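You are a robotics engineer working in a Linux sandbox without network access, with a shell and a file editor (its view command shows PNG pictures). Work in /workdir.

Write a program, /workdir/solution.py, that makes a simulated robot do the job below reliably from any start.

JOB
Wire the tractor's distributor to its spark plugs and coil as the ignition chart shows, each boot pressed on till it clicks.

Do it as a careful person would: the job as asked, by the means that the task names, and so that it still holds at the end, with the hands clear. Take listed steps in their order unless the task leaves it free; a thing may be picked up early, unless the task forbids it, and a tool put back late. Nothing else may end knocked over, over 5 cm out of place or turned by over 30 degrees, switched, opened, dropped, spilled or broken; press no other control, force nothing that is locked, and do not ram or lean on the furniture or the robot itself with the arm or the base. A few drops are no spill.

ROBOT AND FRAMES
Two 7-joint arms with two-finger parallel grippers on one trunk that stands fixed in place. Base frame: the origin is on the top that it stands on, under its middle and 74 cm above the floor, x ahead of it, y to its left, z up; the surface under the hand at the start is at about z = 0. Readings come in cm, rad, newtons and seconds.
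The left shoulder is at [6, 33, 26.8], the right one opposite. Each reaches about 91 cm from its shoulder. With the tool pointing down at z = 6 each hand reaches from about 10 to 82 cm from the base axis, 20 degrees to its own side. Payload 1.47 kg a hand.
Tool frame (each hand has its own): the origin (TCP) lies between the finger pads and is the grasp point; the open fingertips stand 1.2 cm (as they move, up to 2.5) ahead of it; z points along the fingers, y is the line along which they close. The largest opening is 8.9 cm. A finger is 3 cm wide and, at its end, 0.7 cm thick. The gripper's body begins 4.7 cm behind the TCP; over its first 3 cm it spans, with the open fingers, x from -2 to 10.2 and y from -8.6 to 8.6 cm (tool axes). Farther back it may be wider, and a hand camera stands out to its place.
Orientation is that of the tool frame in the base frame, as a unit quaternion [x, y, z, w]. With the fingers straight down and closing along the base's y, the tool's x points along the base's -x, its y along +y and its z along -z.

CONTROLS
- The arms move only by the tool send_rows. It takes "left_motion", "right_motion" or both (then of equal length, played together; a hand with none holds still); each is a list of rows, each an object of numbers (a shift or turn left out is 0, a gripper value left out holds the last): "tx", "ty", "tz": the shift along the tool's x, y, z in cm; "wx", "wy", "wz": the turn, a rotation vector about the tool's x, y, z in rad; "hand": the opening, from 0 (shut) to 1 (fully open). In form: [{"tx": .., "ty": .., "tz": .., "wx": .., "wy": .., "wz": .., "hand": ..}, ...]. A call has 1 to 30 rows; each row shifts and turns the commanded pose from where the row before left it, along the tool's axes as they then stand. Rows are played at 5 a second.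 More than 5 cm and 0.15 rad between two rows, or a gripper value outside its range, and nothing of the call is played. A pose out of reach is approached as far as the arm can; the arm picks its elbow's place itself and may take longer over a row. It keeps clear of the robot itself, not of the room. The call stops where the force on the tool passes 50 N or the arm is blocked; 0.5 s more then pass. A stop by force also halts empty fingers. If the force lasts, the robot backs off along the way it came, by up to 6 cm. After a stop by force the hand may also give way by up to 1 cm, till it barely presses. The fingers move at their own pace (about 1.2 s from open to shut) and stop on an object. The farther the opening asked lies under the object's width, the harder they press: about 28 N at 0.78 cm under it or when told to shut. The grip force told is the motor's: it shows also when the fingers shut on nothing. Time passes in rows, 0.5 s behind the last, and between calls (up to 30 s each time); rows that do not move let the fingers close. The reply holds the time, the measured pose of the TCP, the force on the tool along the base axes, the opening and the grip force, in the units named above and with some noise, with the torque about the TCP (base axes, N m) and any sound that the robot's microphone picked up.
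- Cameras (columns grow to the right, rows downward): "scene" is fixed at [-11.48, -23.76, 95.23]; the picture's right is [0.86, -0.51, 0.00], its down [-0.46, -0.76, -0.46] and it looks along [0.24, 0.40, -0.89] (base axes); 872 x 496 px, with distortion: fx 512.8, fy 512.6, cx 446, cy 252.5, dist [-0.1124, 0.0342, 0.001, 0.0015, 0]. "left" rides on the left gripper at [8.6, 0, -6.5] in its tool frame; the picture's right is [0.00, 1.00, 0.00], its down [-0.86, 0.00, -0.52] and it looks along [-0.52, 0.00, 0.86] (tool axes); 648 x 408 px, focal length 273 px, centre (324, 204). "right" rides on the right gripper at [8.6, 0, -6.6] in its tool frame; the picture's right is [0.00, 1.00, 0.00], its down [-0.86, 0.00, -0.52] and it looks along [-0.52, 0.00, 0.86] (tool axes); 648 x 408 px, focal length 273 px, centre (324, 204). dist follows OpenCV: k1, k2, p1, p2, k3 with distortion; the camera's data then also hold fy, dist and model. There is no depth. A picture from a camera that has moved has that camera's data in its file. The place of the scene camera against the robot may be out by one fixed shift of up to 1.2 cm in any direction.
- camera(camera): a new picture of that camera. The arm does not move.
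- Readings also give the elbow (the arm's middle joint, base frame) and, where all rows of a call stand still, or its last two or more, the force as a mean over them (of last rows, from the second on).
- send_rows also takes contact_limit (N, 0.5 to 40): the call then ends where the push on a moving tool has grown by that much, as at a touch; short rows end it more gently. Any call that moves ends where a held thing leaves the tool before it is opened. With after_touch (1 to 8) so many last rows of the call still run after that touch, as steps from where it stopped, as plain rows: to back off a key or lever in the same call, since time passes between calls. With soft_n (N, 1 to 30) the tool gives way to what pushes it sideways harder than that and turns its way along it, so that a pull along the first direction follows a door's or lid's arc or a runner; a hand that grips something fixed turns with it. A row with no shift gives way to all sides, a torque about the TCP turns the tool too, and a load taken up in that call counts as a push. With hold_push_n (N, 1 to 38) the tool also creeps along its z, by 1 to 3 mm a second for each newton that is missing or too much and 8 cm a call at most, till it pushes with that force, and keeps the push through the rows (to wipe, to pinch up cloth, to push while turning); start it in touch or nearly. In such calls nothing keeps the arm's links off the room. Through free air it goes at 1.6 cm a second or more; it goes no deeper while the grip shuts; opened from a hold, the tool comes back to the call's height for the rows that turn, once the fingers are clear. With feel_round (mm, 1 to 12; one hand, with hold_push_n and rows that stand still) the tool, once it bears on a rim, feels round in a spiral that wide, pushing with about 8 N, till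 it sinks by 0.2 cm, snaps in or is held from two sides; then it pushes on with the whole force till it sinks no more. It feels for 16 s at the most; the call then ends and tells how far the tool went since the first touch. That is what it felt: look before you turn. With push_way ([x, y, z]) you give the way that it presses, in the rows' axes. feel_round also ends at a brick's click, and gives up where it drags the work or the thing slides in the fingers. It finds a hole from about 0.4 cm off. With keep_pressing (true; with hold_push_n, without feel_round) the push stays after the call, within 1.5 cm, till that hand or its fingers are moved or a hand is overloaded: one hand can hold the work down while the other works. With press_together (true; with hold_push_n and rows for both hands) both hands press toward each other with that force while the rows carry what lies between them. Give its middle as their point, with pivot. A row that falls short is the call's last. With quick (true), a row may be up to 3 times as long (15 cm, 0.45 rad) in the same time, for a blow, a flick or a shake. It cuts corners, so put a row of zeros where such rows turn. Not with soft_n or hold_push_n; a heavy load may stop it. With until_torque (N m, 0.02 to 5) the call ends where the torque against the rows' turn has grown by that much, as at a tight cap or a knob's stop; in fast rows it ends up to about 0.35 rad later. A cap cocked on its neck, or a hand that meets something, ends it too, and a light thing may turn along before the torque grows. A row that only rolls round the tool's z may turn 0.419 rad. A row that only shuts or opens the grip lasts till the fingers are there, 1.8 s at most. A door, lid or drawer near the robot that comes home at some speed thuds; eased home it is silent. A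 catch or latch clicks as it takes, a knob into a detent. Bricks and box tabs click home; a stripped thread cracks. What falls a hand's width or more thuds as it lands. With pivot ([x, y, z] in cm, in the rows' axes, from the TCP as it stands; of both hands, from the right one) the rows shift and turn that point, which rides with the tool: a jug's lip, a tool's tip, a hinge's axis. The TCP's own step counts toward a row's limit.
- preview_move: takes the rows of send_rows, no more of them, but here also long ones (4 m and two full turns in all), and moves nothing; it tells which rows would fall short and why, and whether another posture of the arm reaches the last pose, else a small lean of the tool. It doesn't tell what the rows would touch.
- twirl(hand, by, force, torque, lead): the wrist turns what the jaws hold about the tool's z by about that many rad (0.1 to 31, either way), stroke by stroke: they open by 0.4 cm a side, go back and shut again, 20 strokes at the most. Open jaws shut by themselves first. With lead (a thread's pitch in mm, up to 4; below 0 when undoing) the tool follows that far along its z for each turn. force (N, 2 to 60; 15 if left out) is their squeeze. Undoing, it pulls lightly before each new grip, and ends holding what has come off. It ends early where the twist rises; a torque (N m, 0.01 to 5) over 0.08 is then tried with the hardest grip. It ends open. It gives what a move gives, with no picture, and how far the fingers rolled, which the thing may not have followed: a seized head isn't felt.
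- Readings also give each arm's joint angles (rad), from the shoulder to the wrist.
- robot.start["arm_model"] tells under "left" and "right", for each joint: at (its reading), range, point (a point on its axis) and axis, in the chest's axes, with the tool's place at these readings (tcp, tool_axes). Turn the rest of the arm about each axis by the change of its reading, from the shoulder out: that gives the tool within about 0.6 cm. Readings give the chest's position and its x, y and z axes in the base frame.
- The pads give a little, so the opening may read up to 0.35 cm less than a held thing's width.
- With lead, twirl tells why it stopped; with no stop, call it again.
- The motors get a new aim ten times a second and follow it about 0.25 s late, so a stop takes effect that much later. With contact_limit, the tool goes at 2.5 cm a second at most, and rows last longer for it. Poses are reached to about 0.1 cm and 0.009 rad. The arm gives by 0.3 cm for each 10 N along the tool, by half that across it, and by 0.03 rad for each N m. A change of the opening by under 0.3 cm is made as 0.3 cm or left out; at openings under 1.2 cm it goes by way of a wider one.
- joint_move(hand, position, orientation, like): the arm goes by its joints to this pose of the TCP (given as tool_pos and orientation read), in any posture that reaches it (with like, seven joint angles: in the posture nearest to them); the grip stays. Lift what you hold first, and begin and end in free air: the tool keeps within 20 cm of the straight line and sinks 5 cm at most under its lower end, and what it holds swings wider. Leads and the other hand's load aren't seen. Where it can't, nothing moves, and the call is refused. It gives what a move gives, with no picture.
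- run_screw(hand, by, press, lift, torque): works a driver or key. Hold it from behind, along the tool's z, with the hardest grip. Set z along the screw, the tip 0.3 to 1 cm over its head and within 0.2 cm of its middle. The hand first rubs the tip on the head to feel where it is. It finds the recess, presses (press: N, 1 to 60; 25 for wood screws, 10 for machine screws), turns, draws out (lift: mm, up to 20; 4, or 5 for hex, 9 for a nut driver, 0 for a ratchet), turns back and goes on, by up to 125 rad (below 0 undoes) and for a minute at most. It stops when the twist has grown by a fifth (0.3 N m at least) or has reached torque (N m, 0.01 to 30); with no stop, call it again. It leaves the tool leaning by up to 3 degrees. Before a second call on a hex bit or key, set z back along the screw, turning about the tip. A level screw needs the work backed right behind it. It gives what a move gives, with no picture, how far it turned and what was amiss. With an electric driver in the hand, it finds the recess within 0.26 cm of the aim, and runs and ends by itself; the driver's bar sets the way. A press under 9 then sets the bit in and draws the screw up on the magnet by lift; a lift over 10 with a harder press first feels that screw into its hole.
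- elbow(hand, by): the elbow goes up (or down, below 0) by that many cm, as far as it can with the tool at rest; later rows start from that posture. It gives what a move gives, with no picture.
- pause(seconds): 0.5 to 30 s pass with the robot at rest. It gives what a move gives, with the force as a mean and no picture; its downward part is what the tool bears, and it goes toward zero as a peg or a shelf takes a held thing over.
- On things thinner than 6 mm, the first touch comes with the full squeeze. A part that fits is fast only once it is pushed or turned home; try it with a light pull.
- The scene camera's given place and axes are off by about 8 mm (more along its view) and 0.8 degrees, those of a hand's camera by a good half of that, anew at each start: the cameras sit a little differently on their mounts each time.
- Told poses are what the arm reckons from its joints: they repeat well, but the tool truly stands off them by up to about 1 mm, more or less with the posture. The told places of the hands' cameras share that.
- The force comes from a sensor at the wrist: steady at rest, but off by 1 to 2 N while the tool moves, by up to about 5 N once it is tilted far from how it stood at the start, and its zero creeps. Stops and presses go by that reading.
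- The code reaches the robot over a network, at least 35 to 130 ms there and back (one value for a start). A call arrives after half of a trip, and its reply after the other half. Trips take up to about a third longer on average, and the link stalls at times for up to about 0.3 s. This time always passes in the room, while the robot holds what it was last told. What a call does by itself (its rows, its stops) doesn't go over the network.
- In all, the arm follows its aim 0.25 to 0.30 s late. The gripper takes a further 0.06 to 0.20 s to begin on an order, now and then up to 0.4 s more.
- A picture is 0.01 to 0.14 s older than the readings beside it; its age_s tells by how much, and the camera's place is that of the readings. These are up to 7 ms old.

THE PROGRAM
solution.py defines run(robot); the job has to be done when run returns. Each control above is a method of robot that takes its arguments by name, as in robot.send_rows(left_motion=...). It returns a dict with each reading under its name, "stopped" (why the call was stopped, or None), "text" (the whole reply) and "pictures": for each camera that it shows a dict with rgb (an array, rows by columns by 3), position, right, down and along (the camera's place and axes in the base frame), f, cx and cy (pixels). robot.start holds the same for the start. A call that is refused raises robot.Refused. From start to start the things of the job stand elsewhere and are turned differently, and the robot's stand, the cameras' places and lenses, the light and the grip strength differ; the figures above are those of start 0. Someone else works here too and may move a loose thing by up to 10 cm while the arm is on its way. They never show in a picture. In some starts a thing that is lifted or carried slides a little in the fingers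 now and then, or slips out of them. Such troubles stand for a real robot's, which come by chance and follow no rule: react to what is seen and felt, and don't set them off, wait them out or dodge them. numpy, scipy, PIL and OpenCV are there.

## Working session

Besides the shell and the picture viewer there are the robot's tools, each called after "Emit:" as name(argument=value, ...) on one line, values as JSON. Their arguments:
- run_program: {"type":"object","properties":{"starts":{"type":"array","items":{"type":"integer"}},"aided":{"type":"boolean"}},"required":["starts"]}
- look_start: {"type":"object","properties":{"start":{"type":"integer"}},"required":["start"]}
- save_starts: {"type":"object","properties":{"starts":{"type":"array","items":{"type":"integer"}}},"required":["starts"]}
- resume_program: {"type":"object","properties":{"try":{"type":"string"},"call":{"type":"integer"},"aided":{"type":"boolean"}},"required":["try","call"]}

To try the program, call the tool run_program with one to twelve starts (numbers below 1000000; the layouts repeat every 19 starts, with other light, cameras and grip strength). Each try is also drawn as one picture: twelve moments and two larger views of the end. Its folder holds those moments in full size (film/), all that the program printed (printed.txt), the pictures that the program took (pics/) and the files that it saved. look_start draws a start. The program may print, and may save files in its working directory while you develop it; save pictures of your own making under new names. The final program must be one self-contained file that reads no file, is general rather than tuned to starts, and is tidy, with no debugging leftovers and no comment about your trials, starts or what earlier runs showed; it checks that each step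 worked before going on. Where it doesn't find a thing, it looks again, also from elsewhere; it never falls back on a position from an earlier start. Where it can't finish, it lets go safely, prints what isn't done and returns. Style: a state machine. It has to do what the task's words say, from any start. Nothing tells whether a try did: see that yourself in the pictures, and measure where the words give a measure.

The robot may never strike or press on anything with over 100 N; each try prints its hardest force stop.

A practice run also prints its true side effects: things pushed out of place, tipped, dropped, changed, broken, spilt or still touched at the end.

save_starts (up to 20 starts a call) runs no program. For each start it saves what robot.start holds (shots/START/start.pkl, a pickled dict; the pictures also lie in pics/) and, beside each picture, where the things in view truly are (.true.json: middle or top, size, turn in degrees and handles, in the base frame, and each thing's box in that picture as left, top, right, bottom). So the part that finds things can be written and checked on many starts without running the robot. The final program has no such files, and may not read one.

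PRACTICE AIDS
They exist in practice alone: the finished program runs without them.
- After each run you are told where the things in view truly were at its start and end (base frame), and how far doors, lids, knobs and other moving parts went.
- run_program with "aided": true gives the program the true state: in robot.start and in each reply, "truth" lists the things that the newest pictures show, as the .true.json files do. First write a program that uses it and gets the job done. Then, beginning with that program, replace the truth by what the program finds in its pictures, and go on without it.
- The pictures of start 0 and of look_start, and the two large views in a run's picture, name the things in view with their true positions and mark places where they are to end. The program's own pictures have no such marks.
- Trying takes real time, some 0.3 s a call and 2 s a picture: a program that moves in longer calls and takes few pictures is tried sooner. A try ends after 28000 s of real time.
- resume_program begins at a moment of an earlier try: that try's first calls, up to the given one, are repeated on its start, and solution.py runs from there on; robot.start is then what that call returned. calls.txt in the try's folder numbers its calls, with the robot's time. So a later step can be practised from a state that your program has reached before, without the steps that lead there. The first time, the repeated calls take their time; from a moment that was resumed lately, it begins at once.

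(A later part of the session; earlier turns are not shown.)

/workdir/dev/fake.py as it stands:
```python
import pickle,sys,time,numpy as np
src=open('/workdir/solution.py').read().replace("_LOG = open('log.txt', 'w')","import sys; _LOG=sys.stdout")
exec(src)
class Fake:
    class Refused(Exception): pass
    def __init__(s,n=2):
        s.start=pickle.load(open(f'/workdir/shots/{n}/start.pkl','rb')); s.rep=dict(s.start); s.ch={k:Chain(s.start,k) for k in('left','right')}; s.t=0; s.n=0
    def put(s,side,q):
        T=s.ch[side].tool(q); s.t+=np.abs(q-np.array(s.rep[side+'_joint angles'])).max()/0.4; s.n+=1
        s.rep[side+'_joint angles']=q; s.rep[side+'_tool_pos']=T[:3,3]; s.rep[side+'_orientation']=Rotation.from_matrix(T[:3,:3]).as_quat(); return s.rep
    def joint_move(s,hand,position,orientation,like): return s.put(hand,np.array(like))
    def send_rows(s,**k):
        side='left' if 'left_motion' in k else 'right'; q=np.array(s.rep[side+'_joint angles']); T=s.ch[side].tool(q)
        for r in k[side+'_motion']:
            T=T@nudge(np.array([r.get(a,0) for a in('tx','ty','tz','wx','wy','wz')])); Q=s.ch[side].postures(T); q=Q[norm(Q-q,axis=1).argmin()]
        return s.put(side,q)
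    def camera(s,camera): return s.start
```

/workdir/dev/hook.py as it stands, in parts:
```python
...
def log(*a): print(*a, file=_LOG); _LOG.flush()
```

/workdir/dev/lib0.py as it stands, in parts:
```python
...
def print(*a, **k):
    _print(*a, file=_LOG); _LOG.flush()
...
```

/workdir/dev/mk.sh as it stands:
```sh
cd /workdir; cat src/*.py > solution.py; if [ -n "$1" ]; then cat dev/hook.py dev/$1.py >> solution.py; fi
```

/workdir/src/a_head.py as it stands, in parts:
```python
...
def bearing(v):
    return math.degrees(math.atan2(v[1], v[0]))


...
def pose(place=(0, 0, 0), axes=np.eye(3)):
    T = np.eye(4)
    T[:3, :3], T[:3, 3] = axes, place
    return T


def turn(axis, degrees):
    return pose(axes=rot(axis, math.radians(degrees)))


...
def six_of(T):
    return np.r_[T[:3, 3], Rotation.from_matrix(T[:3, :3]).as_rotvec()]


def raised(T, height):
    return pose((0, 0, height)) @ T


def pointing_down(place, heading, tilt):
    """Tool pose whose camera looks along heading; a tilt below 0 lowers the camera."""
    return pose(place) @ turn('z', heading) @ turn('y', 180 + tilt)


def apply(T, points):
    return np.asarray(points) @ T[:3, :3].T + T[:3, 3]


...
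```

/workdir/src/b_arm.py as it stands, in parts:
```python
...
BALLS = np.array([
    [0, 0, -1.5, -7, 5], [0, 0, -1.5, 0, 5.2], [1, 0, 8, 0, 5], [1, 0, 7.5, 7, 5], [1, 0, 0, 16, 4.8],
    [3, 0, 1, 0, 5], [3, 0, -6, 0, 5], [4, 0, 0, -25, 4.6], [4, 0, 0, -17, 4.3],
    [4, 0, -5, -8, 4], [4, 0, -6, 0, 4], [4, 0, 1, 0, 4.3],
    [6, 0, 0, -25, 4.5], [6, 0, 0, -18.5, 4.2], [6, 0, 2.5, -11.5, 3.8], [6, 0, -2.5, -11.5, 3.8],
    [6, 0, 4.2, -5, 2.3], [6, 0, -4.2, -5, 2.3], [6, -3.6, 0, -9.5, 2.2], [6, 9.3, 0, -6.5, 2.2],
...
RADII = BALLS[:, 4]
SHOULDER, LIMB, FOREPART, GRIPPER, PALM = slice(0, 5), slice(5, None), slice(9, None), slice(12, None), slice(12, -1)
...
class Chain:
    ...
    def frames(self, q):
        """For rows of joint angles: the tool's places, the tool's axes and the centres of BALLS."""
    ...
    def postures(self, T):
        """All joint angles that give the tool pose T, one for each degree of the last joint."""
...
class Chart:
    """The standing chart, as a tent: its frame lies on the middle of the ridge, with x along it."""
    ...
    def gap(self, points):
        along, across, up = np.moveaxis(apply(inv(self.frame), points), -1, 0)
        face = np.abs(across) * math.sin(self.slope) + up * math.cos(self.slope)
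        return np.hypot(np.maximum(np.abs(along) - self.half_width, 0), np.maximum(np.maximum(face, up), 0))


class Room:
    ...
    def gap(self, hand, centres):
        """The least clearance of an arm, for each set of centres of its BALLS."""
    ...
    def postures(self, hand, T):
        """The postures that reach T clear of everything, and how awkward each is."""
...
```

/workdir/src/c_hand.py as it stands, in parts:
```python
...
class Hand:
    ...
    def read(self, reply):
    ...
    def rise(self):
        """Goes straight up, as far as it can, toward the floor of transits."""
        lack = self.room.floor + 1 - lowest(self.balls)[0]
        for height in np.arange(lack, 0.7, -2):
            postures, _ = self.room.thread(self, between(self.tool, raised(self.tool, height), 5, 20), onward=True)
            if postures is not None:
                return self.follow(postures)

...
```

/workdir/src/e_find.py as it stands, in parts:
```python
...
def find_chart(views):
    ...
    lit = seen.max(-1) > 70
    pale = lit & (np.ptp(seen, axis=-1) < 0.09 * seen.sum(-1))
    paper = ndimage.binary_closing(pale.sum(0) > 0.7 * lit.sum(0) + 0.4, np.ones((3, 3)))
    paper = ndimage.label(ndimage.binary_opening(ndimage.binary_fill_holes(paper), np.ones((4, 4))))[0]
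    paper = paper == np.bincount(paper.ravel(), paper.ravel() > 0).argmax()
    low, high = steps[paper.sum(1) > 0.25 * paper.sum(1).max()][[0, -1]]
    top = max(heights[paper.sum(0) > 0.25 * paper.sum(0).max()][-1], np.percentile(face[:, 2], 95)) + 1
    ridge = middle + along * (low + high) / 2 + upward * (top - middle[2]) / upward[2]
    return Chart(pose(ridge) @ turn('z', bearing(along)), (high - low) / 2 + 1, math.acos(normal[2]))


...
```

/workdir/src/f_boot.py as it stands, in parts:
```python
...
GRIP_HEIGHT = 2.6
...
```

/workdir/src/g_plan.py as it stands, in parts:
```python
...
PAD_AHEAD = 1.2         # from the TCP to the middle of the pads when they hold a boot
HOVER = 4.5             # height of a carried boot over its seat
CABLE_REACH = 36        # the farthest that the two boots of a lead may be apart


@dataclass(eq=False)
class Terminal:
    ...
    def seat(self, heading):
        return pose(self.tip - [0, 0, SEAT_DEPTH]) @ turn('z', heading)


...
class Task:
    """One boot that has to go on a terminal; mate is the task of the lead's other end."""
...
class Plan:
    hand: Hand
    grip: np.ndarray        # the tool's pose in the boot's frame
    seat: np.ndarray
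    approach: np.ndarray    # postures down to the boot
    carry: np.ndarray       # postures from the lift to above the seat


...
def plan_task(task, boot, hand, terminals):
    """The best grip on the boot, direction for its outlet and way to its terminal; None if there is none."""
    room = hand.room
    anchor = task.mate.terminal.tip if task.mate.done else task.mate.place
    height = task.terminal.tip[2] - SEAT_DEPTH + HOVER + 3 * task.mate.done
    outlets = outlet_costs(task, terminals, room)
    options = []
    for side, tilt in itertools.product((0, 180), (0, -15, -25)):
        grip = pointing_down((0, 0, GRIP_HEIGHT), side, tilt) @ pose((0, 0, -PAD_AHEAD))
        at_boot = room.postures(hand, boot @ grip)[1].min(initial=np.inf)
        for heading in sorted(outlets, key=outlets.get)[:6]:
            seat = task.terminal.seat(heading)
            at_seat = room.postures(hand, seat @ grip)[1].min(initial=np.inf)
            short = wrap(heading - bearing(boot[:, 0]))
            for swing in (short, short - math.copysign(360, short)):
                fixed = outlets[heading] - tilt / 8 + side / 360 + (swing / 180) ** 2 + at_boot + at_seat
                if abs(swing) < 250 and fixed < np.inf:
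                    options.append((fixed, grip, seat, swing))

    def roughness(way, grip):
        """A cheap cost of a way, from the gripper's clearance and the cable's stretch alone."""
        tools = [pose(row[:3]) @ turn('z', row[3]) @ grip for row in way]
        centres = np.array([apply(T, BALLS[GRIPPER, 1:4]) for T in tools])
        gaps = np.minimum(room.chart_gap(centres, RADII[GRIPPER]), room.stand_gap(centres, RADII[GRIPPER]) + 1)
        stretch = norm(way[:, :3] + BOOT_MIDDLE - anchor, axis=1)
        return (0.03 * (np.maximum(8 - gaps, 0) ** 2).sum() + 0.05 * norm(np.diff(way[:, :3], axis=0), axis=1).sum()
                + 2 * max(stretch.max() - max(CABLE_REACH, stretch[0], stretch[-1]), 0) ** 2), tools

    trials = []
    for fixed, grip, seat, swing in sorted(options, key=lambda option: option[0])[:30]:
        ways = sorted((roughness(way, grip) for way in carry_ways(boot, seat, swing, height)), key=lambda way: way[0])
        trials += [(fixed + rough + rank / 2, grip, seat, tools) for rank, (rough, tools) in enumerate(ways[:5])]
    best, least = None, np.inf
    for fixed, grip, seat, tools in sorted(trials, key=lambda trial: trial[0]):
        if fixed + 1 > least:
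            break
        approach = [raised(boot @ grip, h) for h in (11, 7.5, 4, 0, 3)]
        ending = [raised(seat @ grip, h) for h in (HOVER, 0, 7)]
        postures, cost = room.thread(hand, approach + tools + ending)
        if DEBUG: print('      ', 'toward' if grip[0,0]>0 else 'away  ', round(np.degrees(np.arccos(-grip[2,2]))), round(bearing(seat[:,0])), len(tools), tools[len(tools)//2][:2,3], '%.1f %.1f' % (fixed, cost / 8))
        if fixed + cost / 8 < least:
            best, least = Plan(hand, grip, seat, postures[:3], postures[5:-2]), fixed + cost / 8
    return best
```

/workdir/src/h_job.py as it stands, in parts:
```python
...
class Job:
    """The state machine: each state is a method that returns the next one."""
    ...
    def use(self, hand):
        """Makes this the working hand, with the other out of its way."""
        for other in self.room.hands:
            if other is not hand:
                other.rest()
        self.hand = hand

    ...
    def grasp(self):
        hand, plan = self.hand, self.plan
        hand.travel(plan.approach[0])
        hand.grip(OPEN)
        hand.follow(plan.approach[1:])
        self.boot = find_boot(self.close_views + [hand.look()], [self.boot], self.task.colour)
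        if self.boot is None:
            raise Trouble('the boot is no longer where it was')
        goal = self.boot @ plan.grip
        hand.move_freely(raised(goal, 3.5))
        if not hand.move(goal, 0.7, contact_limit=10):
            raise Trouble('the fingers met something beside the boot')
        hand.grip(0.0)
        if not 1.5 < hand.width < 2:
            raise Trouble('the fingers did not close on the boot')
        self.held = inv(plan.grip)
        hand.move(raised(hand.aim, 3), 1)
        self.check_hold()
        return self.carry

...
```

```bash
cd /workdir && ls runs/019_start5 runs/019_start5/pics | head -50; head -50 runs/019_start5/printed.txt; head -30 runs/019_start5/log.txt
```

```text
runs/019_start5:
calls.txt
film
film.png
log.txt
pics
printed.txt
solution.py

runs/019_start5/pics:
000_left.json
000_left.png
000_right.json
000_right.png
000_scene.json
000_scene.png
(array([[15.75952993, 77.7485709 , 24.40655649]]), array([[[ 0.21370851,  0.97105047, -0.10672231],
        [ 0.97581041, -0.21734534, -0.02355926],
        [-0.04607283, -0.09910593, -0.99400971]]]))
right jmove [22 15 20] -> [21.98 14.99 20.05] [0.949, 0.15, 0.318, 1.95, -0.059, 1.049, -1.85] None
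7.0 
right jmove [37 15 15] -> [36.96 15.02 15.02] [0.878, 0.417, 0.14, 1.721, -0.065, 1.014, -2.096] None
8.0 
right jmove [22 15 20] -> [22.09 14.99 19.96] [1.0, 0.148, 0.262, 1.951, -0.044, 1.044, -1.862] None
9.9 
right jmove [58 15 18] -> [57.84 14.87 18.22] [0.735, 1.159, 0.049, 0.372, -0.042, 1.607, -2.386] None
12.4 
right jmove [22 15 20] -> [22.05 14.95 20.03] [1.187, 0.145, 0.063, 1.948, -0.009, 1.049, -1.883] None
15.0 
right jmove [25.  15.  14.5] -> [24.98 14.99 14.49] [1.145, 0.244, 0.052, 1.984, -0.014, 0.913, -1.934] None
16.7 
right jmove [25.  15.  13.5] -> [24.99 15.04 13.57] [1.084, 0.26, 0.117, 1.993, -0.037, 0.89, -1.918] None
17.5 
right jmove [25 15 13] -> [25.02 14.97 12.97] [1.082, 0.267, 0.117, 2.002, -0.038, 0.874, -1.918] None
18.3 
right jmove [25.  15.  12.5] -> [25.   15.01 12.54] [1.016, 0.278, 0.188, 2.004, -0.066, 0.866, -1.899] None
19.1 
right jmove [25 15 12] -> [25.   14.98 12.02] [1.016, 0.286, 0.188, 2.009, -0.068, 0.852, -1.897] None
19.9 
right jmove [22 15 20] -> [21.97 15.02 20.01] [1.182, 0.148, 0.073, 1.943, -0.016, 1.054, -1.881] None
21.1 
right jmove [ 24 -26   6] -> [ 23.94 -25.98   6.  ] [0.934, -0.958, -0.895, 3.138, -0.894, 0.962, -2.211] None
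23.2 
right jmove [ 24 -26   5] -> [ 23.99 -25.97   5.  ] [0.988, -0.948, -1.004, 3.136, -1.002, 0.949, -2.157] None
24.1 
right jmove [ 24 -26   4] -> [ 23.95 -25.97   3.99] [1.037, -0.92, -1.094, 3.133, -1.089, 0.923, -2.114] None
```

Emit:
look_start(start=5)

```text
time: 0.0
left_tool_pos: [6.89, 73.03, 39.08]
left_orientation: [0.001, 1.0, 0.001, 0.0]
left_wrist_force: [0.0, 0.0, 0.0]
left_wrist_torque: [0.0, 0.0, 0.0]
left_width: 8.88
left_gripper_force: 0.0
left_joint angles: [-1.478, -0.243, -0.059, 1.829, -0.014, 1.555, 1.606]
left_elbow: [5.49, 31.1, 56.5]
right_tool_pos: [38.77, 5.86, 32.95]
right_orientation: [0.001, 1.0, 0.001, 0.0]
right_wrist_force: [0.0, 0.0, 0.0]
right_wrist_torque: [0.0, 0.0, 0.0]
right_width: 8.88
right_gripper_force: 0.0
right_joint angles: [0.745, 0.101, 0.134, 1.63, -0.012, 1.408, -2.26]
right_elbow: [11.51, -27.0, 55.4]
chest position: [-0.01, 0.0, 26.82]
chest axes: [[1.0, 0.0, 0.0], [0.0, 1.0, 0.0], [0.0, 0.0, 1.0]]
head pan, tilt: [0.342, 1.196]
pictures: runs/024_start5/pics/000_scene.png, runs/024_start5/pics/000_right.png, runs/024_start5/pics/000_left.png
```

View /workdir/runs/024_start5/pics/000_scene.png

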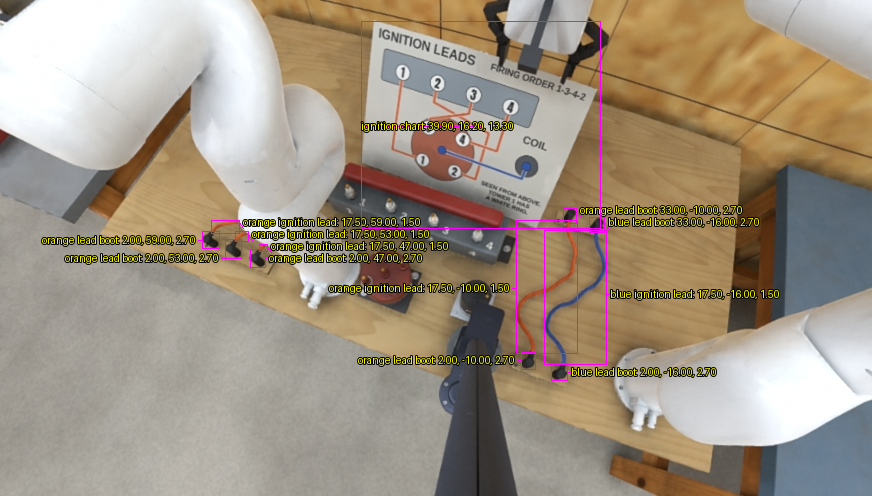

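View /workdir/runs/024_start5/pics/000_right.png

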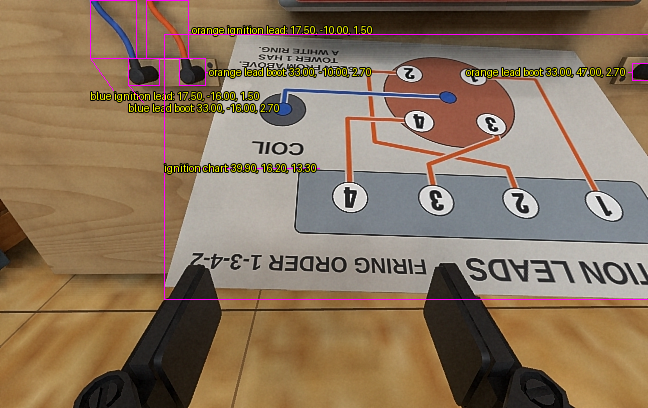

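```bash
cd /workdir && python3 - <<'E'
import re
p='src/g_plan.py'; s=open(p).read()
s=s.replace("""    grip: np.ndarray        # the tool's pose in the boot's frame
""","""    grip: np.ndarray        # the tool's pose in the boot's frame
    lean: np.ndarray        # how the closing fingers tip the boot on its peg
""")
s=s.replace("""        at_boot = room.postures(hand, boot @ grip)[1].min(initial=np.inf)
""","""        at_boot, lean = min(((room.postures(hand, boot @ T @ grip)[1].min(initial=np.inf) + cost, T)
                             for cost, T in LEANS), key=lambda option: option[0])
""")
s=s.replace("options.append((fixed, grip, seat, swing))","options.append((fixed, grip, lean, seat, swing))")
s=s.replace("for fixed, grip, seat, swing in sorted","for fixed, grip, lean, seat, swing in sorted")
s=s.replace("(fixed + rough + rank / 2, grip, seat, tools)","(fixed + rough + rank / 2, grip, lean, seat, tools)")
s=s.replace("for fixed, grip, seat, tools in sorted","for fixed, grip, lean, seat, tools in sorted")
s=s.replace("approach = [raised(boot @ grip, h)","approach = [raised(boot @ lean @ grip, h)")
s=s.replace("Plan(hand, grip, seat,","Plan(hand, grip, lean, seat,")
s=s.replace("""CABLE_REACH = 36        # the farthest that the two boots of a lead may be apart
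""","""CABLE_REACH = 36        # the farthest that the two boots of a lead may be apart
LEANS = [(abs(angle) / 6, pose((0, 0, 1)) @ turn('x', angle) @ pose((0, 0, -1))) for angle in (0, -13, 13)]
""")
open(p,'w').write(s)
p='src/h_job.py'; s=open(p).read()
s=s.replace("goal = self.boot @ plan.grip","goal = self.boot @ plan.lean @ plan.grip")
open(p,'w').write(s)
E
sh dev/mk.sh s0; python3 /tmp/t10.py; cat dev/s1.py
```

```text
0 0 [(365, 1.8), (0, 0.1), (0, -1.5), (0, -1.7)]
0 -15 [(0, -0.0), (0, -1.3), (0, -1.7), (0, -1.7)]
0 -25 [(0, -1.2), (0, -1.6), (0, -1.6), (0, -1.6)]
0 15 [(390, 2.8), (387, 1.5), (0, -0.2), (0, -1.8)]
180 0 [(365, 1.8), (0, 0.1), (0, -1.5), (0, -1.7)]
180 -15 [(404, 2.9), (401, 1.5), (0, -0.2), (0, -1.8)]
180 -25 [(405, 3.0), (405, 2.2), (406, 0.6), (0, -1.3)]
180 15 [(0, -0.0), (0, -1.3), (0, -1.7), (0, -1.7)]
STATIONS = [((20, 62, 36), 270, 0), ((24, 50, 36), 230, 15), ((24, 38, 37), 180, 10), ((26, 28, 37), 135, -10), ((24, 16, 36), 90, 15), ((22, 4, 37), 90, -10), ((26, -8, 36), 130, 10), ((26, -16, 37), 180, 0)]
CLOSE = [((22, 20, 24), 180, 0), ((20, 14, 22), 160, 20), ((14, 12, 22), 140, -20), ((14, 12, 22), 100, -15), ((20, 16, 22), 90, 15)]
def run(robot):
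    room = Room()
    room.hands = left, right = Hand(robot, 'left', room), Hand(robot, 'right', room)
    pickle.dump(robot.start.get('truth'), open('truth.pkl', 'wb'))
    for h in room.hands: h.rise()
    for h, o, s in ((right, left, -1), (left, right, 1)):
        o.rest()
        for p, psi, tilt in STATIONS:
            t0 = robot.pause(seconds=0.5)['time'] if False else 0
            if h.visit([pointing_down(np.array(p) * [1, s, 1], psi * s, tilt)]) is None: log('skip', p); continue
            h.look(); log(h.side, p, h.q)
        room.floor = 16
        for p, psi, tilt in CLOSE:
            if h.visit([pointing_down(p, psi, tilt)]) is None: log('skip', p); continue
            h.look(); log(h.side, p, h.q)
        room.floor = 29
        h.rise()
import pickle
```

```bash
cd /workdir && grep -n "LEANS\|lean" src/g_plan.py src/h_job.py; cat > /tmp/t10.py <<'E'
exec(open('/workdir/dev/fake.py').read())
DEBUG=1
def chart(x,y,yaw): return Chart(pose((x,y,13.3))@turn('z',yaw)@pose((0,5.7,14.2)),21.8,math.radians(60))
TI=dict(T1=(4.38,22.62,9.8),T3=(9.62,22.62,9.8),T4=(9.62,17.38,9.8),T2=(4.38,17.38,9.8),TC=(7,20,9.8),CO=(9,3,11.3),P1=(20.2,33.5,10.05),P2=(20.2,24.5,10.05),P3=(20.2,15.5,10.05),P4=(20.2,6.5,10.05))
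ch=(39.9,16.2,-93)
f=Fake(2); job=Job(f); room=job.room; room.chart=chart(*ch); room.floor=16.3
T={k:Terminal(k,np.array(v)) for k,v in TI.items()}
room.posts=[(T[k].tip,7,9.5) for k in('P1','P2','P3','P4')]+[(T['TC'].tip,5,11.6),(T['CO'].tip,2.5,13.1)]
y,a,b,yaw=(-10,'P4','T4',175)
A,B=Task('o',np.array([1.5,y,2.7]),T[a]),Task('o',np.array([33.4,y,2.7]),T[b]); A.mate,B.mate=B,A
T[a].boot=T[a].seat(-51)
boot=pose((33.5,y,0.9))@turn('z',yaw)@turn('y',-12)
job.use(room.hands[1]); h=job.hand; h.rise()
p=plan_task(B,boot,h,list(T.values()))
for side in (0,180):
  for tilt in (0,-15,-25,15):
   for _,L in LEANS:
    grip = L@pointing_down((0, 0, GRIP_HEIGHT), side, tilt) @ pose((0, 0, -PAD_AHEAD))
    out=[]
    for hh in (11,7.5,4,0):
        Tt=raised(boot@grip,hh); c=apply(Tt,BALLS[GRIPPER,1:4])[None]
        g=room.chart.gap(c[0])-RADII[GRIPPER]
        out.append((len(room.postures(h,Tt)[0]), round(float(g.min()),1), int(g.argmin())))
    print(side,tilt,round(np.degrees(six_of(L)[3])),out)
E
python3 /tmp/t10.py
```

```text
src/g_plan.py:7:LEANS = [(abs(angle) / 6, pose((0, 0, 1)) @ turn('x', angle) @ pose((0, 0, -1))) for angle in (0, -13, 13)]
src/g_plan.py:37:    lean: np.ndarray        # how the closing fingers tip the boot on its peg
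src/g_plan.py:84:        at_boot, lean = min(((room.postures(hand, boot @ T @ grip)[1].min(initial=np.inf) + cost, T)
src/g_plan.py:85:                             for cost, T in LEANS), key=lambda option: option[0])
src/g_plan.py:93:                    options.append((fixed, grip, lean, seat, swing))
src/g_plan.py:105:    for fixed, grip, lean, seat, swing in sorted(options, key=lambda option: option[0])[:30]:
src/g_plan.py:107:        trials += [(fixed + rough + rank / 2, grip, lean, seat, tools) for rank, (rough, tools) in enumerate(ways[:5])]
src/g_plan.py:109:    for fixed, grip, lean, seat, tools in sorted(trials, key=lambda trial: trial[0]):
src/g_plan.py:112:        approach = [raised(boot @ lean @ grip, h) for h in (11, 7.5, 4, 0, 3)]
src/g_plan.py:117:            best, least = Plan(hand, grip, lean, seat, postures[:3], postures[5:-2]), fixed + cost / 8
src/h_job.py:99:        goal = self.boot @ plan.lean @ plan.grip
0 0 0 [(365, 1.8, 5), (0, 0.1, 5), (0, -1.5, 5), (0, -1.7, 5)]
0 0 -13 [(391, 2.7, 5), (401, 1.3, 5), (0, 0.3, 5), (0, 0.1, 5)]
0 0 13 [(325, 0.5, 8), (0, -0.4, 5), (0, -2.1, 5), (0, -3.5, 3)]
0 -15 0 [(0, -0.0, 3), (0, -1.3, 5), (0, -1.7, 5), (0, -1.7, 5)]
0 -15 -13 [(362, 1.4, 5), (358, 0.3, 5), (0, 0.1, 5), (0, 0.1, 5)]
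0 -15 13 [(0, -1.3, 3), (0, -3.0, 3), (0, -3.8, 1), (0, -3.8, 1)]
0 -25 0 [(0, -1.2, 3), (0, -1.6, 5), (0, -1.6, 5), (0, -1.6, 5)]
0 -25 -13 [(332, 0.6, 5), (0, 0.1, 5), (0, 0.1, 5), (0, 0.1, 5)]
0 -25 13 [(0, -3.5, 3), (0, -3.8, 3), (0, -3.8, 3), (0, -3.8, 3)]
0 15 0 [(390, 2.8, 7), (387, 1.5, 5), (0, -0.2, 5), (0, -1.8, 5)]
0 15 -13 [(422, 3.5, 9), (431, 2.4, 5), (439, 1.0, 5), (0, 0.1, 5)]
0 15 13 [(0, 0.3, 7), (0, 0.3, 7), (0, -0.7, 5), (0, -2.3, 5)]
180 0 0 [(365, 1.8, 4), (0, 0.1, 4), (0, -1.5, 4), (0, -1.7, 4)]
180 0 -13 [(391, 2.7, 4), (401, 1.3, 4), (0, 0.3, 4), (0, 0.1, 4)]
180 0 13 [(329, 0.7, 6), (0, -0.4, 4), (0, -2.1, 4), (0, -3.5, 2)]
180 -15 0 [(404, 2.9, 9), (401, 1.5, 4), (0, -0.2, 4), (0, -1.8, 4)]
180 -15 -13 [(422, 3.5, 9), (431, 2.4, 4), (439, 1.0, 4), (0, 0.1, 4)]
180 -15 13 [(365, 2.3, 9), (357, 1.1, 4), (0, -0.7, 4), (0, -2.3, 4)]
180 -25 0 [(405, 3.0, 9), (405, 2.2, 9), (406, 0.6, 4), (0, -1.3, 4)]
180 -25 -13 [(437, 3.6, 9), (445, 2.9, 9), (456, 1.6, 4), (0, 0.2, 4)]
180 -25 13 [(358, 2.4, 9), (361, 1.5, 9), (0, 0.2, 4), (0, -1.8, 4)]
180 15 0 [(0, -0.0, 2), (0, -1.3, 4), (0, -1.7, 4), (0, -1.7, 4)]
180 15 -13 [(362, 1.4, 4), (357, 0.3, 4), (0, 0.1, 4), (0, 0.1, 4)]
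180 15 13 [(0, -1.3, 2), (0, -3.0, 2), (0, -3.8, 1), (0, -3.8, 1)]
```

```bash
cd /workdir && sed -i 's/for angle in (0, -13, 13)/for angle in (0, -15, 15)/' src/g_plan.py && sed -i 's|(high - low) / 2 + 1, math.acos|(high - low) / 2 + 0.7, math.acos|' src/e_find.py && sed -i 's/,21.8,/,21.5,/' /tmp/t9.py /tmp/t10.py && sh dev/mk.sh s0 && python3 /tmp/t10.py | head -30
cat > dev/s2.py <<'E'
DEBUG=0
import time, traceback, pickle
_TR = {}
class Spy:
    """wraps the robot: keeps the newest truth and time"""
    def __init__(s, r): s._r = r; s.start = r.start; s.Refused = r.Refused; s.t = 0; s.n = 0; s.truth = None
    def __getattr__(s, k):
        f = getattr(s._r, k)
        def g(**a):
            s.n += 1
            try: rep = f(**a)
            except s._r.Refused as e:
                log('   #%d REFUSED' % s.n, k, str(e)[:150]); raise
            s.t = rep.get('time', s.t)
            if rep.get('truth'): s.truth = rep['truth']
            if rep.get('stopped') or rep.get('heard'): log('   #%d' % s.n, k, 'stopped', rep.get('stopped'), 'heard', rep.get('heard'))
            return rep
        return g
def show(T): return '%s yaw %.0f lean %s' % (T[:3, 3].round(2), bearing(T[:, 0]), np.degrees(T[:2, 2]).round(0))
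def true_boot(spy, p):
    if not spy.truth: return None
    bs = [t for t in spy.truth if 'boot' in t['name']]
    if not bs: return None
    t = min(bs, key=lambda t: norm(np.array(t['centre']) - p))
    return t['centre'], t.get('yaw'), t.get('tilt')
_hb = held_boot
def held_boot(view, expected):
    r = _hb(view, expected)
    if r is None: log('     held: not made out')
    else:
        d = six_of(inv(expected @ pose((0, 0, GRIP_HEIGHT))) @ r @ pose((0, 0, GRIP_HEIGHT)))
        B = view.told @ inv(view.hand.mount) @ r
        log('     held change', d[:3], np.degrees(d[3:]).round(0), 'centre', apply(B, (0.5, 0, 1.9)), 'true', true_boot(_TR['spy'], B[:3, 3]))
    return r
_fb = find_boot
def find_boot(views, guesses, colour):
    r = _fb(views, guesses, colour)
    log('     find_boot', len(views), None if r is None else (show(r), apply(r, (0.5, 0, 1.9)), 'true', true_boot(_TR['spy'], r[:3, 3])))
    return r
_pt = plan_task
def plan_task(task, boot, hand, terminals):
    p = _pt(task, boot, hand, terminals)
    if p:
        P, Rr, _ = hand.chain.frames(p.carry); psi = np.degrees(np.unwrap(np.arctan2(-Rr[:, 1, 0], -Rr[:, 0, 0])))
        log('     plan', hand.side, 'toward' if p.grip[0, 0] > 0 else 'away', 'tilt %.0f' % np.degrees(np.arccos(-p.grip[2, 2])), 'lean %.0f' % np.degrees(six_of(p.lean)[3]), 'outlet %.0f' % bearing(p.seat[:, 0]), 'psi %.0f..%.0f' % (psi[0], psi[-1]), 'mid', P[len(P) // 2].round(0))
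    return p
def run(robot):
    spy = _TR['spy'] = Spy(robot)
    job = Job(spy)
    state = job.survey
    while state:
        t0 = time.process_time()
        log('#%d t=%.0f' % (spy.n, spy.t), state.__name__, job.task.terminal.name if job.task else '')
        try:
            nxt = state()
        except Exception:
            log(traceback.format_exc()); print(traceback.format_exc()[-300:]); break
        if state.__name__ == 'study':
            for t in job.terminals: log('     ', t.name, t.tip)
            log('     chart', show(job.room.chart.frame), job.room.chart.half_width)
        if state.__name__ == 'press':
            h = job.hand; log('     force', h.force, 'mouth', (h.tool @ job.held)[:3, 3] - job.plan.seat[:3, 3])
        state = nxt
    print('time', spy.t, 'calls', spy.n)
E
sh dev/mk.sh s2
```

```text
       toward 0 -45 8 [16.16  2.43] 8.8 inf
       toward 0 -60 8 [16.16  2.43] 8.8 2.1
       toward 0 -45 8 [16.16  2.43] 9.3 inf
       toward 0 -75 8 [16.16  2.43] 9.3 1.5
       toward 0 -60 8 [16.16  2.43] 9.3 2.2
       toward 0 -30 9 [17.79  0.4 ] 9.5 inf
       toward 0 -45 8 [16.16  2.43] 9.8 inf
       toward 0 -75 8 [16.16  2.43] 9.8 1.5
0 0 0 [(365, 1.9, 5), (0, 0.2, 5), (0, -1.3, 5), (0, -1.4, 5)]
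0 0 -15 [(396, 3.0, 5), (398, 1.7, 5), (405, 0.9, 5), (411, 0.7, 5)]
0 0 15 [(323, 0.4, 8), (0, -0.4, 5), (0, -2.2, 5), (0, -3.6, 3)]
0 -15 0 [(0, 0.2, 3), (0, -1.1, 5), (0, -1.4, 5), (0, -1.4, 5)]
0 -15 -15 [(371, 1.8, 5), (364, 0.9, 5), (360, 0.7, 5), (289, 0.7, 5)]
0 -15 15 [(0, -1.4, 3), (0, -3.1, 3), (0, -4.2, 1), (0, -4.2, 1)]
0 -25 0 [(0, -0.9, 3), (0, -1.3, 5), (0, -1.3, 5), (0, -1.3, 5)]
0 -25 -15 [(337, 1.1, 5), (335, 0.7, 5), (325, 0.7, 5), (264, 0.7, 5)]
0 -25 15 [(0, -3.6, 3), (0, -3.8, 3), (0, -3.8, 1), (0, -3.8, 1)]
0 15 0 [(390, 3.1, 7), (387, 1.6, 5), (0, -0.1, 5), (0, -1.5, 5)]
0 15 -15 [(430, 3.9, 9), (429, 2.7, 5), (435, 1.5, 5), (466, 0.6, 5)]
0 15 15 [(0, 0.2, 7), (0, 0.2, 7), (0, -0.7, 5), (0, -2.3, 5)]
180 0 0 [(365, 1.9, 4), (0, 0.2, 4), (0, -1.3, 4), (0, -1.4, 4)]
180 0 -15 [(396, 3.0, 4), (398, 1.7, 4), (402, 0.9, 4), (403, 0.7, 4)]
180 0 15 [(325, 0.6, 6), (0, -0.4, 4), (0, -2.2, 4), (0, -3.6, 2)]
180 -15 0 [(404, 3.2, 9), (401, 1.6, 4), (0, -0.1, 4), (0, -1.5, 4)]
180 -15 -15 [(430, 3.9, 9), (429, 2.7, 4), (435, 1.5, 4), (465, 0.6, 4)]
180 -15 15 [(359, 2.4, 9), (352, 1.0, 4), (0, -0.7, 4), (0, -2.3, 4)]
180 -25 0 [(405, 3.3, 9), (405, 2.4, 4), (406, 0.7, 4), (0, -1.1, 4)]
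180 -25 -15 [(437, 4.0, 9), (449, 3.3, 9), (473, 2.0, 4), (543, 0.7, 4)]
180 -25 15 [(353, 2.6, 9), (352, 1.7, 9), (0, 0.1, 4), (0, -1.9, 4)]
180 15 0 [(0, 0.2, 2), (0, -1.1, 4), (0, -1.4, 4), (0, -1.4, 4)]
```

Emit:
run_program(starts=[43,40,45,46], aided=true)

```text
start 43: the program ran to its end; ended at 190 s after 148 calls; force stops 0; side effects: ht lead a is still touched; picture: runs/025_start43/film.png
truly, at the start (base frame, cm): orange ignition lead middle [17.5, 59.0, 1.5]; orange lead boot middle [2.0, 59.0, 2.7], turned 0.0 degrees; orange lead boot middle [33.0, 59.0, 2.7], turned 180.0 degrees; orange ignition lead middle [17.5, 53.0, 1.5]; orange lead boot middle [2.0, 53.0, 2.7], turned 0.0 degrees; orange lead boot middle [33.0, 53.0, 2.7], turned 180.0 degrees; orange ignition lead middle [17.5, 47.0, 1.5]; orange lead boot middle [2.0, 47.0, 2.7], turned 0.0 degrees; orange lead boot middle [33.0, 47.0, 2.7], turned 180.0 degrees; orange ignition lead middle [17.5, -10.0, 1.5]; orange lead boot middle [2.0, -10.0, 2.7], turned 0.0 degrees; orange lead boot middle [33.0, -10.0, 2.7], turned -180.0 degrees; blue ignition lead middle [17.5, -16.0, 1.5]; blue lead boot middle [2.0, -16.0, 2.7], turned 0.0 degrees; blue lead boot middle [33.0, -16.0, 2.7], turned -180.0 degrees; ignition chart middle [39.9, 16.2, 13.3], turned -93.0 degrees
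truly, at the end (base frame, cm): orange ignition lead middle [17.5, 59.0, 1.5]; orange lead boot middle [2.0, 59.0, 2.7], turned 0.0 degrees; orange ignition lead middle [17.5, 53.0, 1.5]; orange lead boot middle [2.0, 53.0, 2.7], turned 0.0 degrees; orange lead boot middle [33.0, 53.0, 2.7], turned 180.0 degrees; orange ignition lead middle [22.3, 48.2, 7.0]; orange lead boot middle [11.0, 46.2, 14.3], turned 3.0 degrees; orange lead boot middle [33.3, 47.3, 2.9], turned 155.0 degrees; orange ignition lead middle [21.6, 8.7, 11.0]; orange lead boot middle [20.5, 6.1, 9.9], turned -51.0 degrees; orange lead boot middle [9.7, 16.9, 9.7], turned -77.0 degrees; blue ignition lead middle [17.5, -16.0, 1.5]; blue lead boot middle [2.0, -16.0, 2.7], turned 0.0 degrees; blue lead boot middle [33.0, -16.0, 2.7], turned -179.0 degrees; ignition chart middle [39.9, 16.2, 13.3], turned -93.0 degrees
an.carry)
    ~~~~~~~~~~~~~~~~^^^^^^^^^^^^^^^^^
  File "solution.py", line 397, in follow
    self.hop(postures[j])
    ~~~~~~~~^^^^^^^^^^^^^
  File "solution.py", line 379, in hop
    raise Trouble(f'a move of the {self.side} arm was refused')
<run_path>.Trouble: a move of the left arm was refused

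time 189.5 calls 148

start 40: the program ran to its end; ended at 157 s after 124 calls; force stops 0; side effects: ht lead b is still touched; picture: runs/025_start40/film.png
truly, at the start (base frame, cm): orange ignition lead middle [17.5, 59.0, 1.5]; orange lead boot middle [2.0, 59.0, 2.7], turned 0.0 degrees; orange lead boot middle [33.0, 59.0, 2.7], turned 180.0 degrees; orange ignition lead middle [17.5, 53.0, 1.5]; orange lead boot middle [2.0, 53.0, 2.7], turned 0.0 degrees; orange lead boot middle [33.0, 53.0, 2.7], turned 180.0 degrees; orange ignition lead middle [17.5, 47.0, 1.5]; orange lead boot middle [2.0, 47.0, 2.7], turned 0.0 degrees; orange lead boot middle [33.0, 47.0, 2.7], turned 180.0 degrees; orange ignition lead middle [17.5, -10.0, 1.5]; orange lead boot middle [2.0, -10.0, 2.7], turned 0.0 degrees; orange lead boot middle [33.0, -10.0, 2.7], turned -180.0 degrees; blue ignition lead middle [17.5, -16.0, 1.5]; blue lead boot middle [2.0, -16.0, 2.7], turned 0.0 degrees; blue lead boot middle [33.0, -16.0, 2.7], turned -180.0 degrees; ignition chart middle [52.4, 18.1, 13.3], turned -86.0 degrees
truly, at the end (base frame, cm): orange ignition lead middle [17.5, 59.0, 1.5]; orange lead boot middle [2.0, 59.0, 2.7], turned 0.0 degrees; orange lead boot middle [33.0, 59.0, 2.7], turned 180.0 degrees; orange ignition lead middle [17.5, 53.0, 1.5]; orange lead boot middle [2.0, 53.0, 2.7], turned 0.0 degrees; orange lead boot middle [33.0, 53.0, 2.7], turned 180.0 degrees; orange ignition lead middle [17.5, 47.0, 1.5]; orange lead boot middle [2.0, 47.0, 2.7], turned 0.0 degrees; orange ignition lead middle [22.3, 10.2, 10.7]; orange lead boot middle [20.5, 6.1, 9.9], turned -52.0 degrees; orange lead boot middle [9.8, 17.1, 10.0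], turned -58.0 degrees; blue ignition lead middle [17.5, -16.0, 1.5]; blue lead boot middle [2.0, -16.0, 2.7], turned 0.0 degrees; blue lead boot middle [33.0, -16.0, 2.7], turned -179.0 degrees; ignition chart middle [52.4, 18.1, 13.3], turned -86.0 degrees
Traceback (most recent call last):
  File "solution.py", line 1194, in run
    nxt = state()
  File "solution.py", line 1115, in press
    raise Trouble('no click')
<run_path>.Trouble: no click

time 156.7 calls 124

start 45: the program ran to its end; ended at 427 s after 342 calls; force stops 0; side effects: ht lead is still touched; picture: runs/025_start45/film.png
truly, at the start (base frame, cm): orange ignition lead middle [17.5, 59.0, 1.5]; orange lead boot middle [2.0, 59.0, 2.7], turned 0.0 degrees; orange lead boot middle [33.0, 59.0, 2.7], turned 180.0 degrees; orange ignition lead middle [17.5, 53.0, 1.5]; orange lead boot middle [2.0, 53.0, 2.7], turned 0.0 degrees; orange lead boot middle [33.0, 53.0, 2.7], turned 180.0 degrees; orange ignition lead middle [17.5, 47.0, 1.5]; orange lead boot middle [2.0, 47.0, 2.7], turned 0.0 degrees; orange lead boot middle [33.0, 47.0, 2.7], turned 180.0 degrees; orange ignition lead middle [17.5, -10.0, 1.5]; orange lead boot middle [33.0, -10.0, 2.7], turned -180.0 degrees; blue ignition lead middle [17.5, -16.0, 1.5]; blue lead boot middle [2.0, -16.0, 2.7], turned 0.0 degrees; blue lead boot middle [33.0, -16.0, 2.7], turned -180.0 degrees; ignition chart middle [50.9, 32.2, 13.3], turned -88.0 degrees
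truly, at the end (base frame, cm): orange ignition lead middle [18.7, 29.6, 12.0]; orange lead boot middle [20.4, 33.9, 9.9], turned 63.0 degrees; orange lead boot middle [4.7, 22.9, 9.7], turned 48.0 degrees; orange ignition lead middle [15.7, 23.4, 10.7]; orange lead boot middle [20.4, 24.9, 9.9], turned 67.0 degrees; orange lead boot middle [4.7, 17.1, 9.7], turned -45.0 degrees; orange ignition lead middle [18.2, 26.4, 9.4]; orange lead boot middle [20.3, 16.0, 9.9], turned 72.0 degrees; orange lead boot middle [9.7, 23.1, 9.7], turned 80.0 degrees; orange ignition lead middle [22.5, 9.7, 9.2]; orange lead boot middle [9.9, 16.9, 9.7], turned -56.0 degrees; blue ignition lead middle [17.5, -16.0, 1.5]; blue lead boot middle [2.0, -16.0, 2.7], turned 0.0 degrees; blue lead boot middle [33.0, -16.0, 2.7], turned -179.0 degrees
p)
    ~~~~~~~~^^^^^^
  File "solution.py", line 380, in hop
    self.move_freely(goal)
    ~~~~~~~~~~~~~~~~^^^^^^
  File "solution.py", line 354, in move_freely
    raise Trouble(f'the {self.side} hand did not get where it was sent')
<run_path>.Trouble: the right hand did not get where it was sent

time 427.0 calls 342

start 46: the program ran to its end; ended at 186 s after 142 calls; force stops 0; side effects: ht lead a is still touched; picture: runs/025_start46/film.png
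truly, at the start (base frame, cm): orange ignition lead middle [17.5, 59.0, 1.5]; orange lead boot middle [2.0, 59.0, 2.7], turned 0.0 degrees; orange lead boot middle [33.0, 59.0, 2.7], turned 180.0 degrees; orange ignition lead middle [17.5, 53.0, 1.5]; orange lead boot middle [2.0, 53.0, 2.7], turned 0.0 degrees; orange lead boot middle [33.0, 53.0, 2.7], turned 180.0 degrees; orange ignition lead middle [17.5, 47.0, 1.5]; orange lead boot middle [2.0, 47.0, 2.7], turned 0.0 degrees; orange lead boot middle [33.0, 47.0, 2.7], turned 180.0 degrees; orange ignition lead middle [17.5, -10.0, 1.5]; orange lead boot middle [2.0, -10.0, 2.7], turned 0.0 degrees; orange lead boot middle [33.0, -10.0, 2.7], turned -180.0 degrees; blue ignition lead middle [17.5, -16.0, 1.5]; blue lead boot middle [2.0, -16.0, 2.7], turned 0.0 degrees; blue lead boot middle [33.0, -16.0, 2.7], turned -180.0 degrees; ignition chart middle [49.2, 10.0, 13.3], turned -97.0 degrees
truly, at the end (base frame, cm): orange ignition lead middle [17.5, 59.0, 1.5]; orange lead boot middle [2.0, 59.0, 2.7], turned 0.0 degrees; orange ignition lead middle [17.5, 53.0, 1.5]; orange lead boot middle [2.0, 53.0, 2.7], turned 0.0 degrees; orange ignition lead middle [22.3, 48.2, 6.9]; orange lead boot middle [11.0, 46.3, 14.2], turned 3.0 degrees; orange lead boot middle [33.3, 47.3, 2.9], turned 156.0 degrees; orange ignition lead middle [22.3, 10.1, 10.4]; orange lead boot middle [20.5, 6.1, 9.9], turned -53.0 degrees; orange lead boot middle [9.8, 17.0, 9.7], turned -59.0 degrees; blue ignition lead middle [17.5, -16.0, 1.5]; blue lead boot middle [2.0, -16.0, 2.7], turned 0.0 degrees; blue lead boot middle [33.0, -16.0, 2.7], turned -179.0 degrees
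an.carry)
    ~~~~~~~~~~~~~~~~^^^^^^^^^^^^^^^^^
  File "solution.py", line 397, in follow
    self.hop(postures[j])
    ~~~~~~~~^^^^^^^^^^^^^
  File "solution.py", line 379, in hop
    raise Trouble(f'a move of the {self.side} arm was refused')
<run_path>.Trouble: a move of the left arm was refused

time 186.0 calls 142
```

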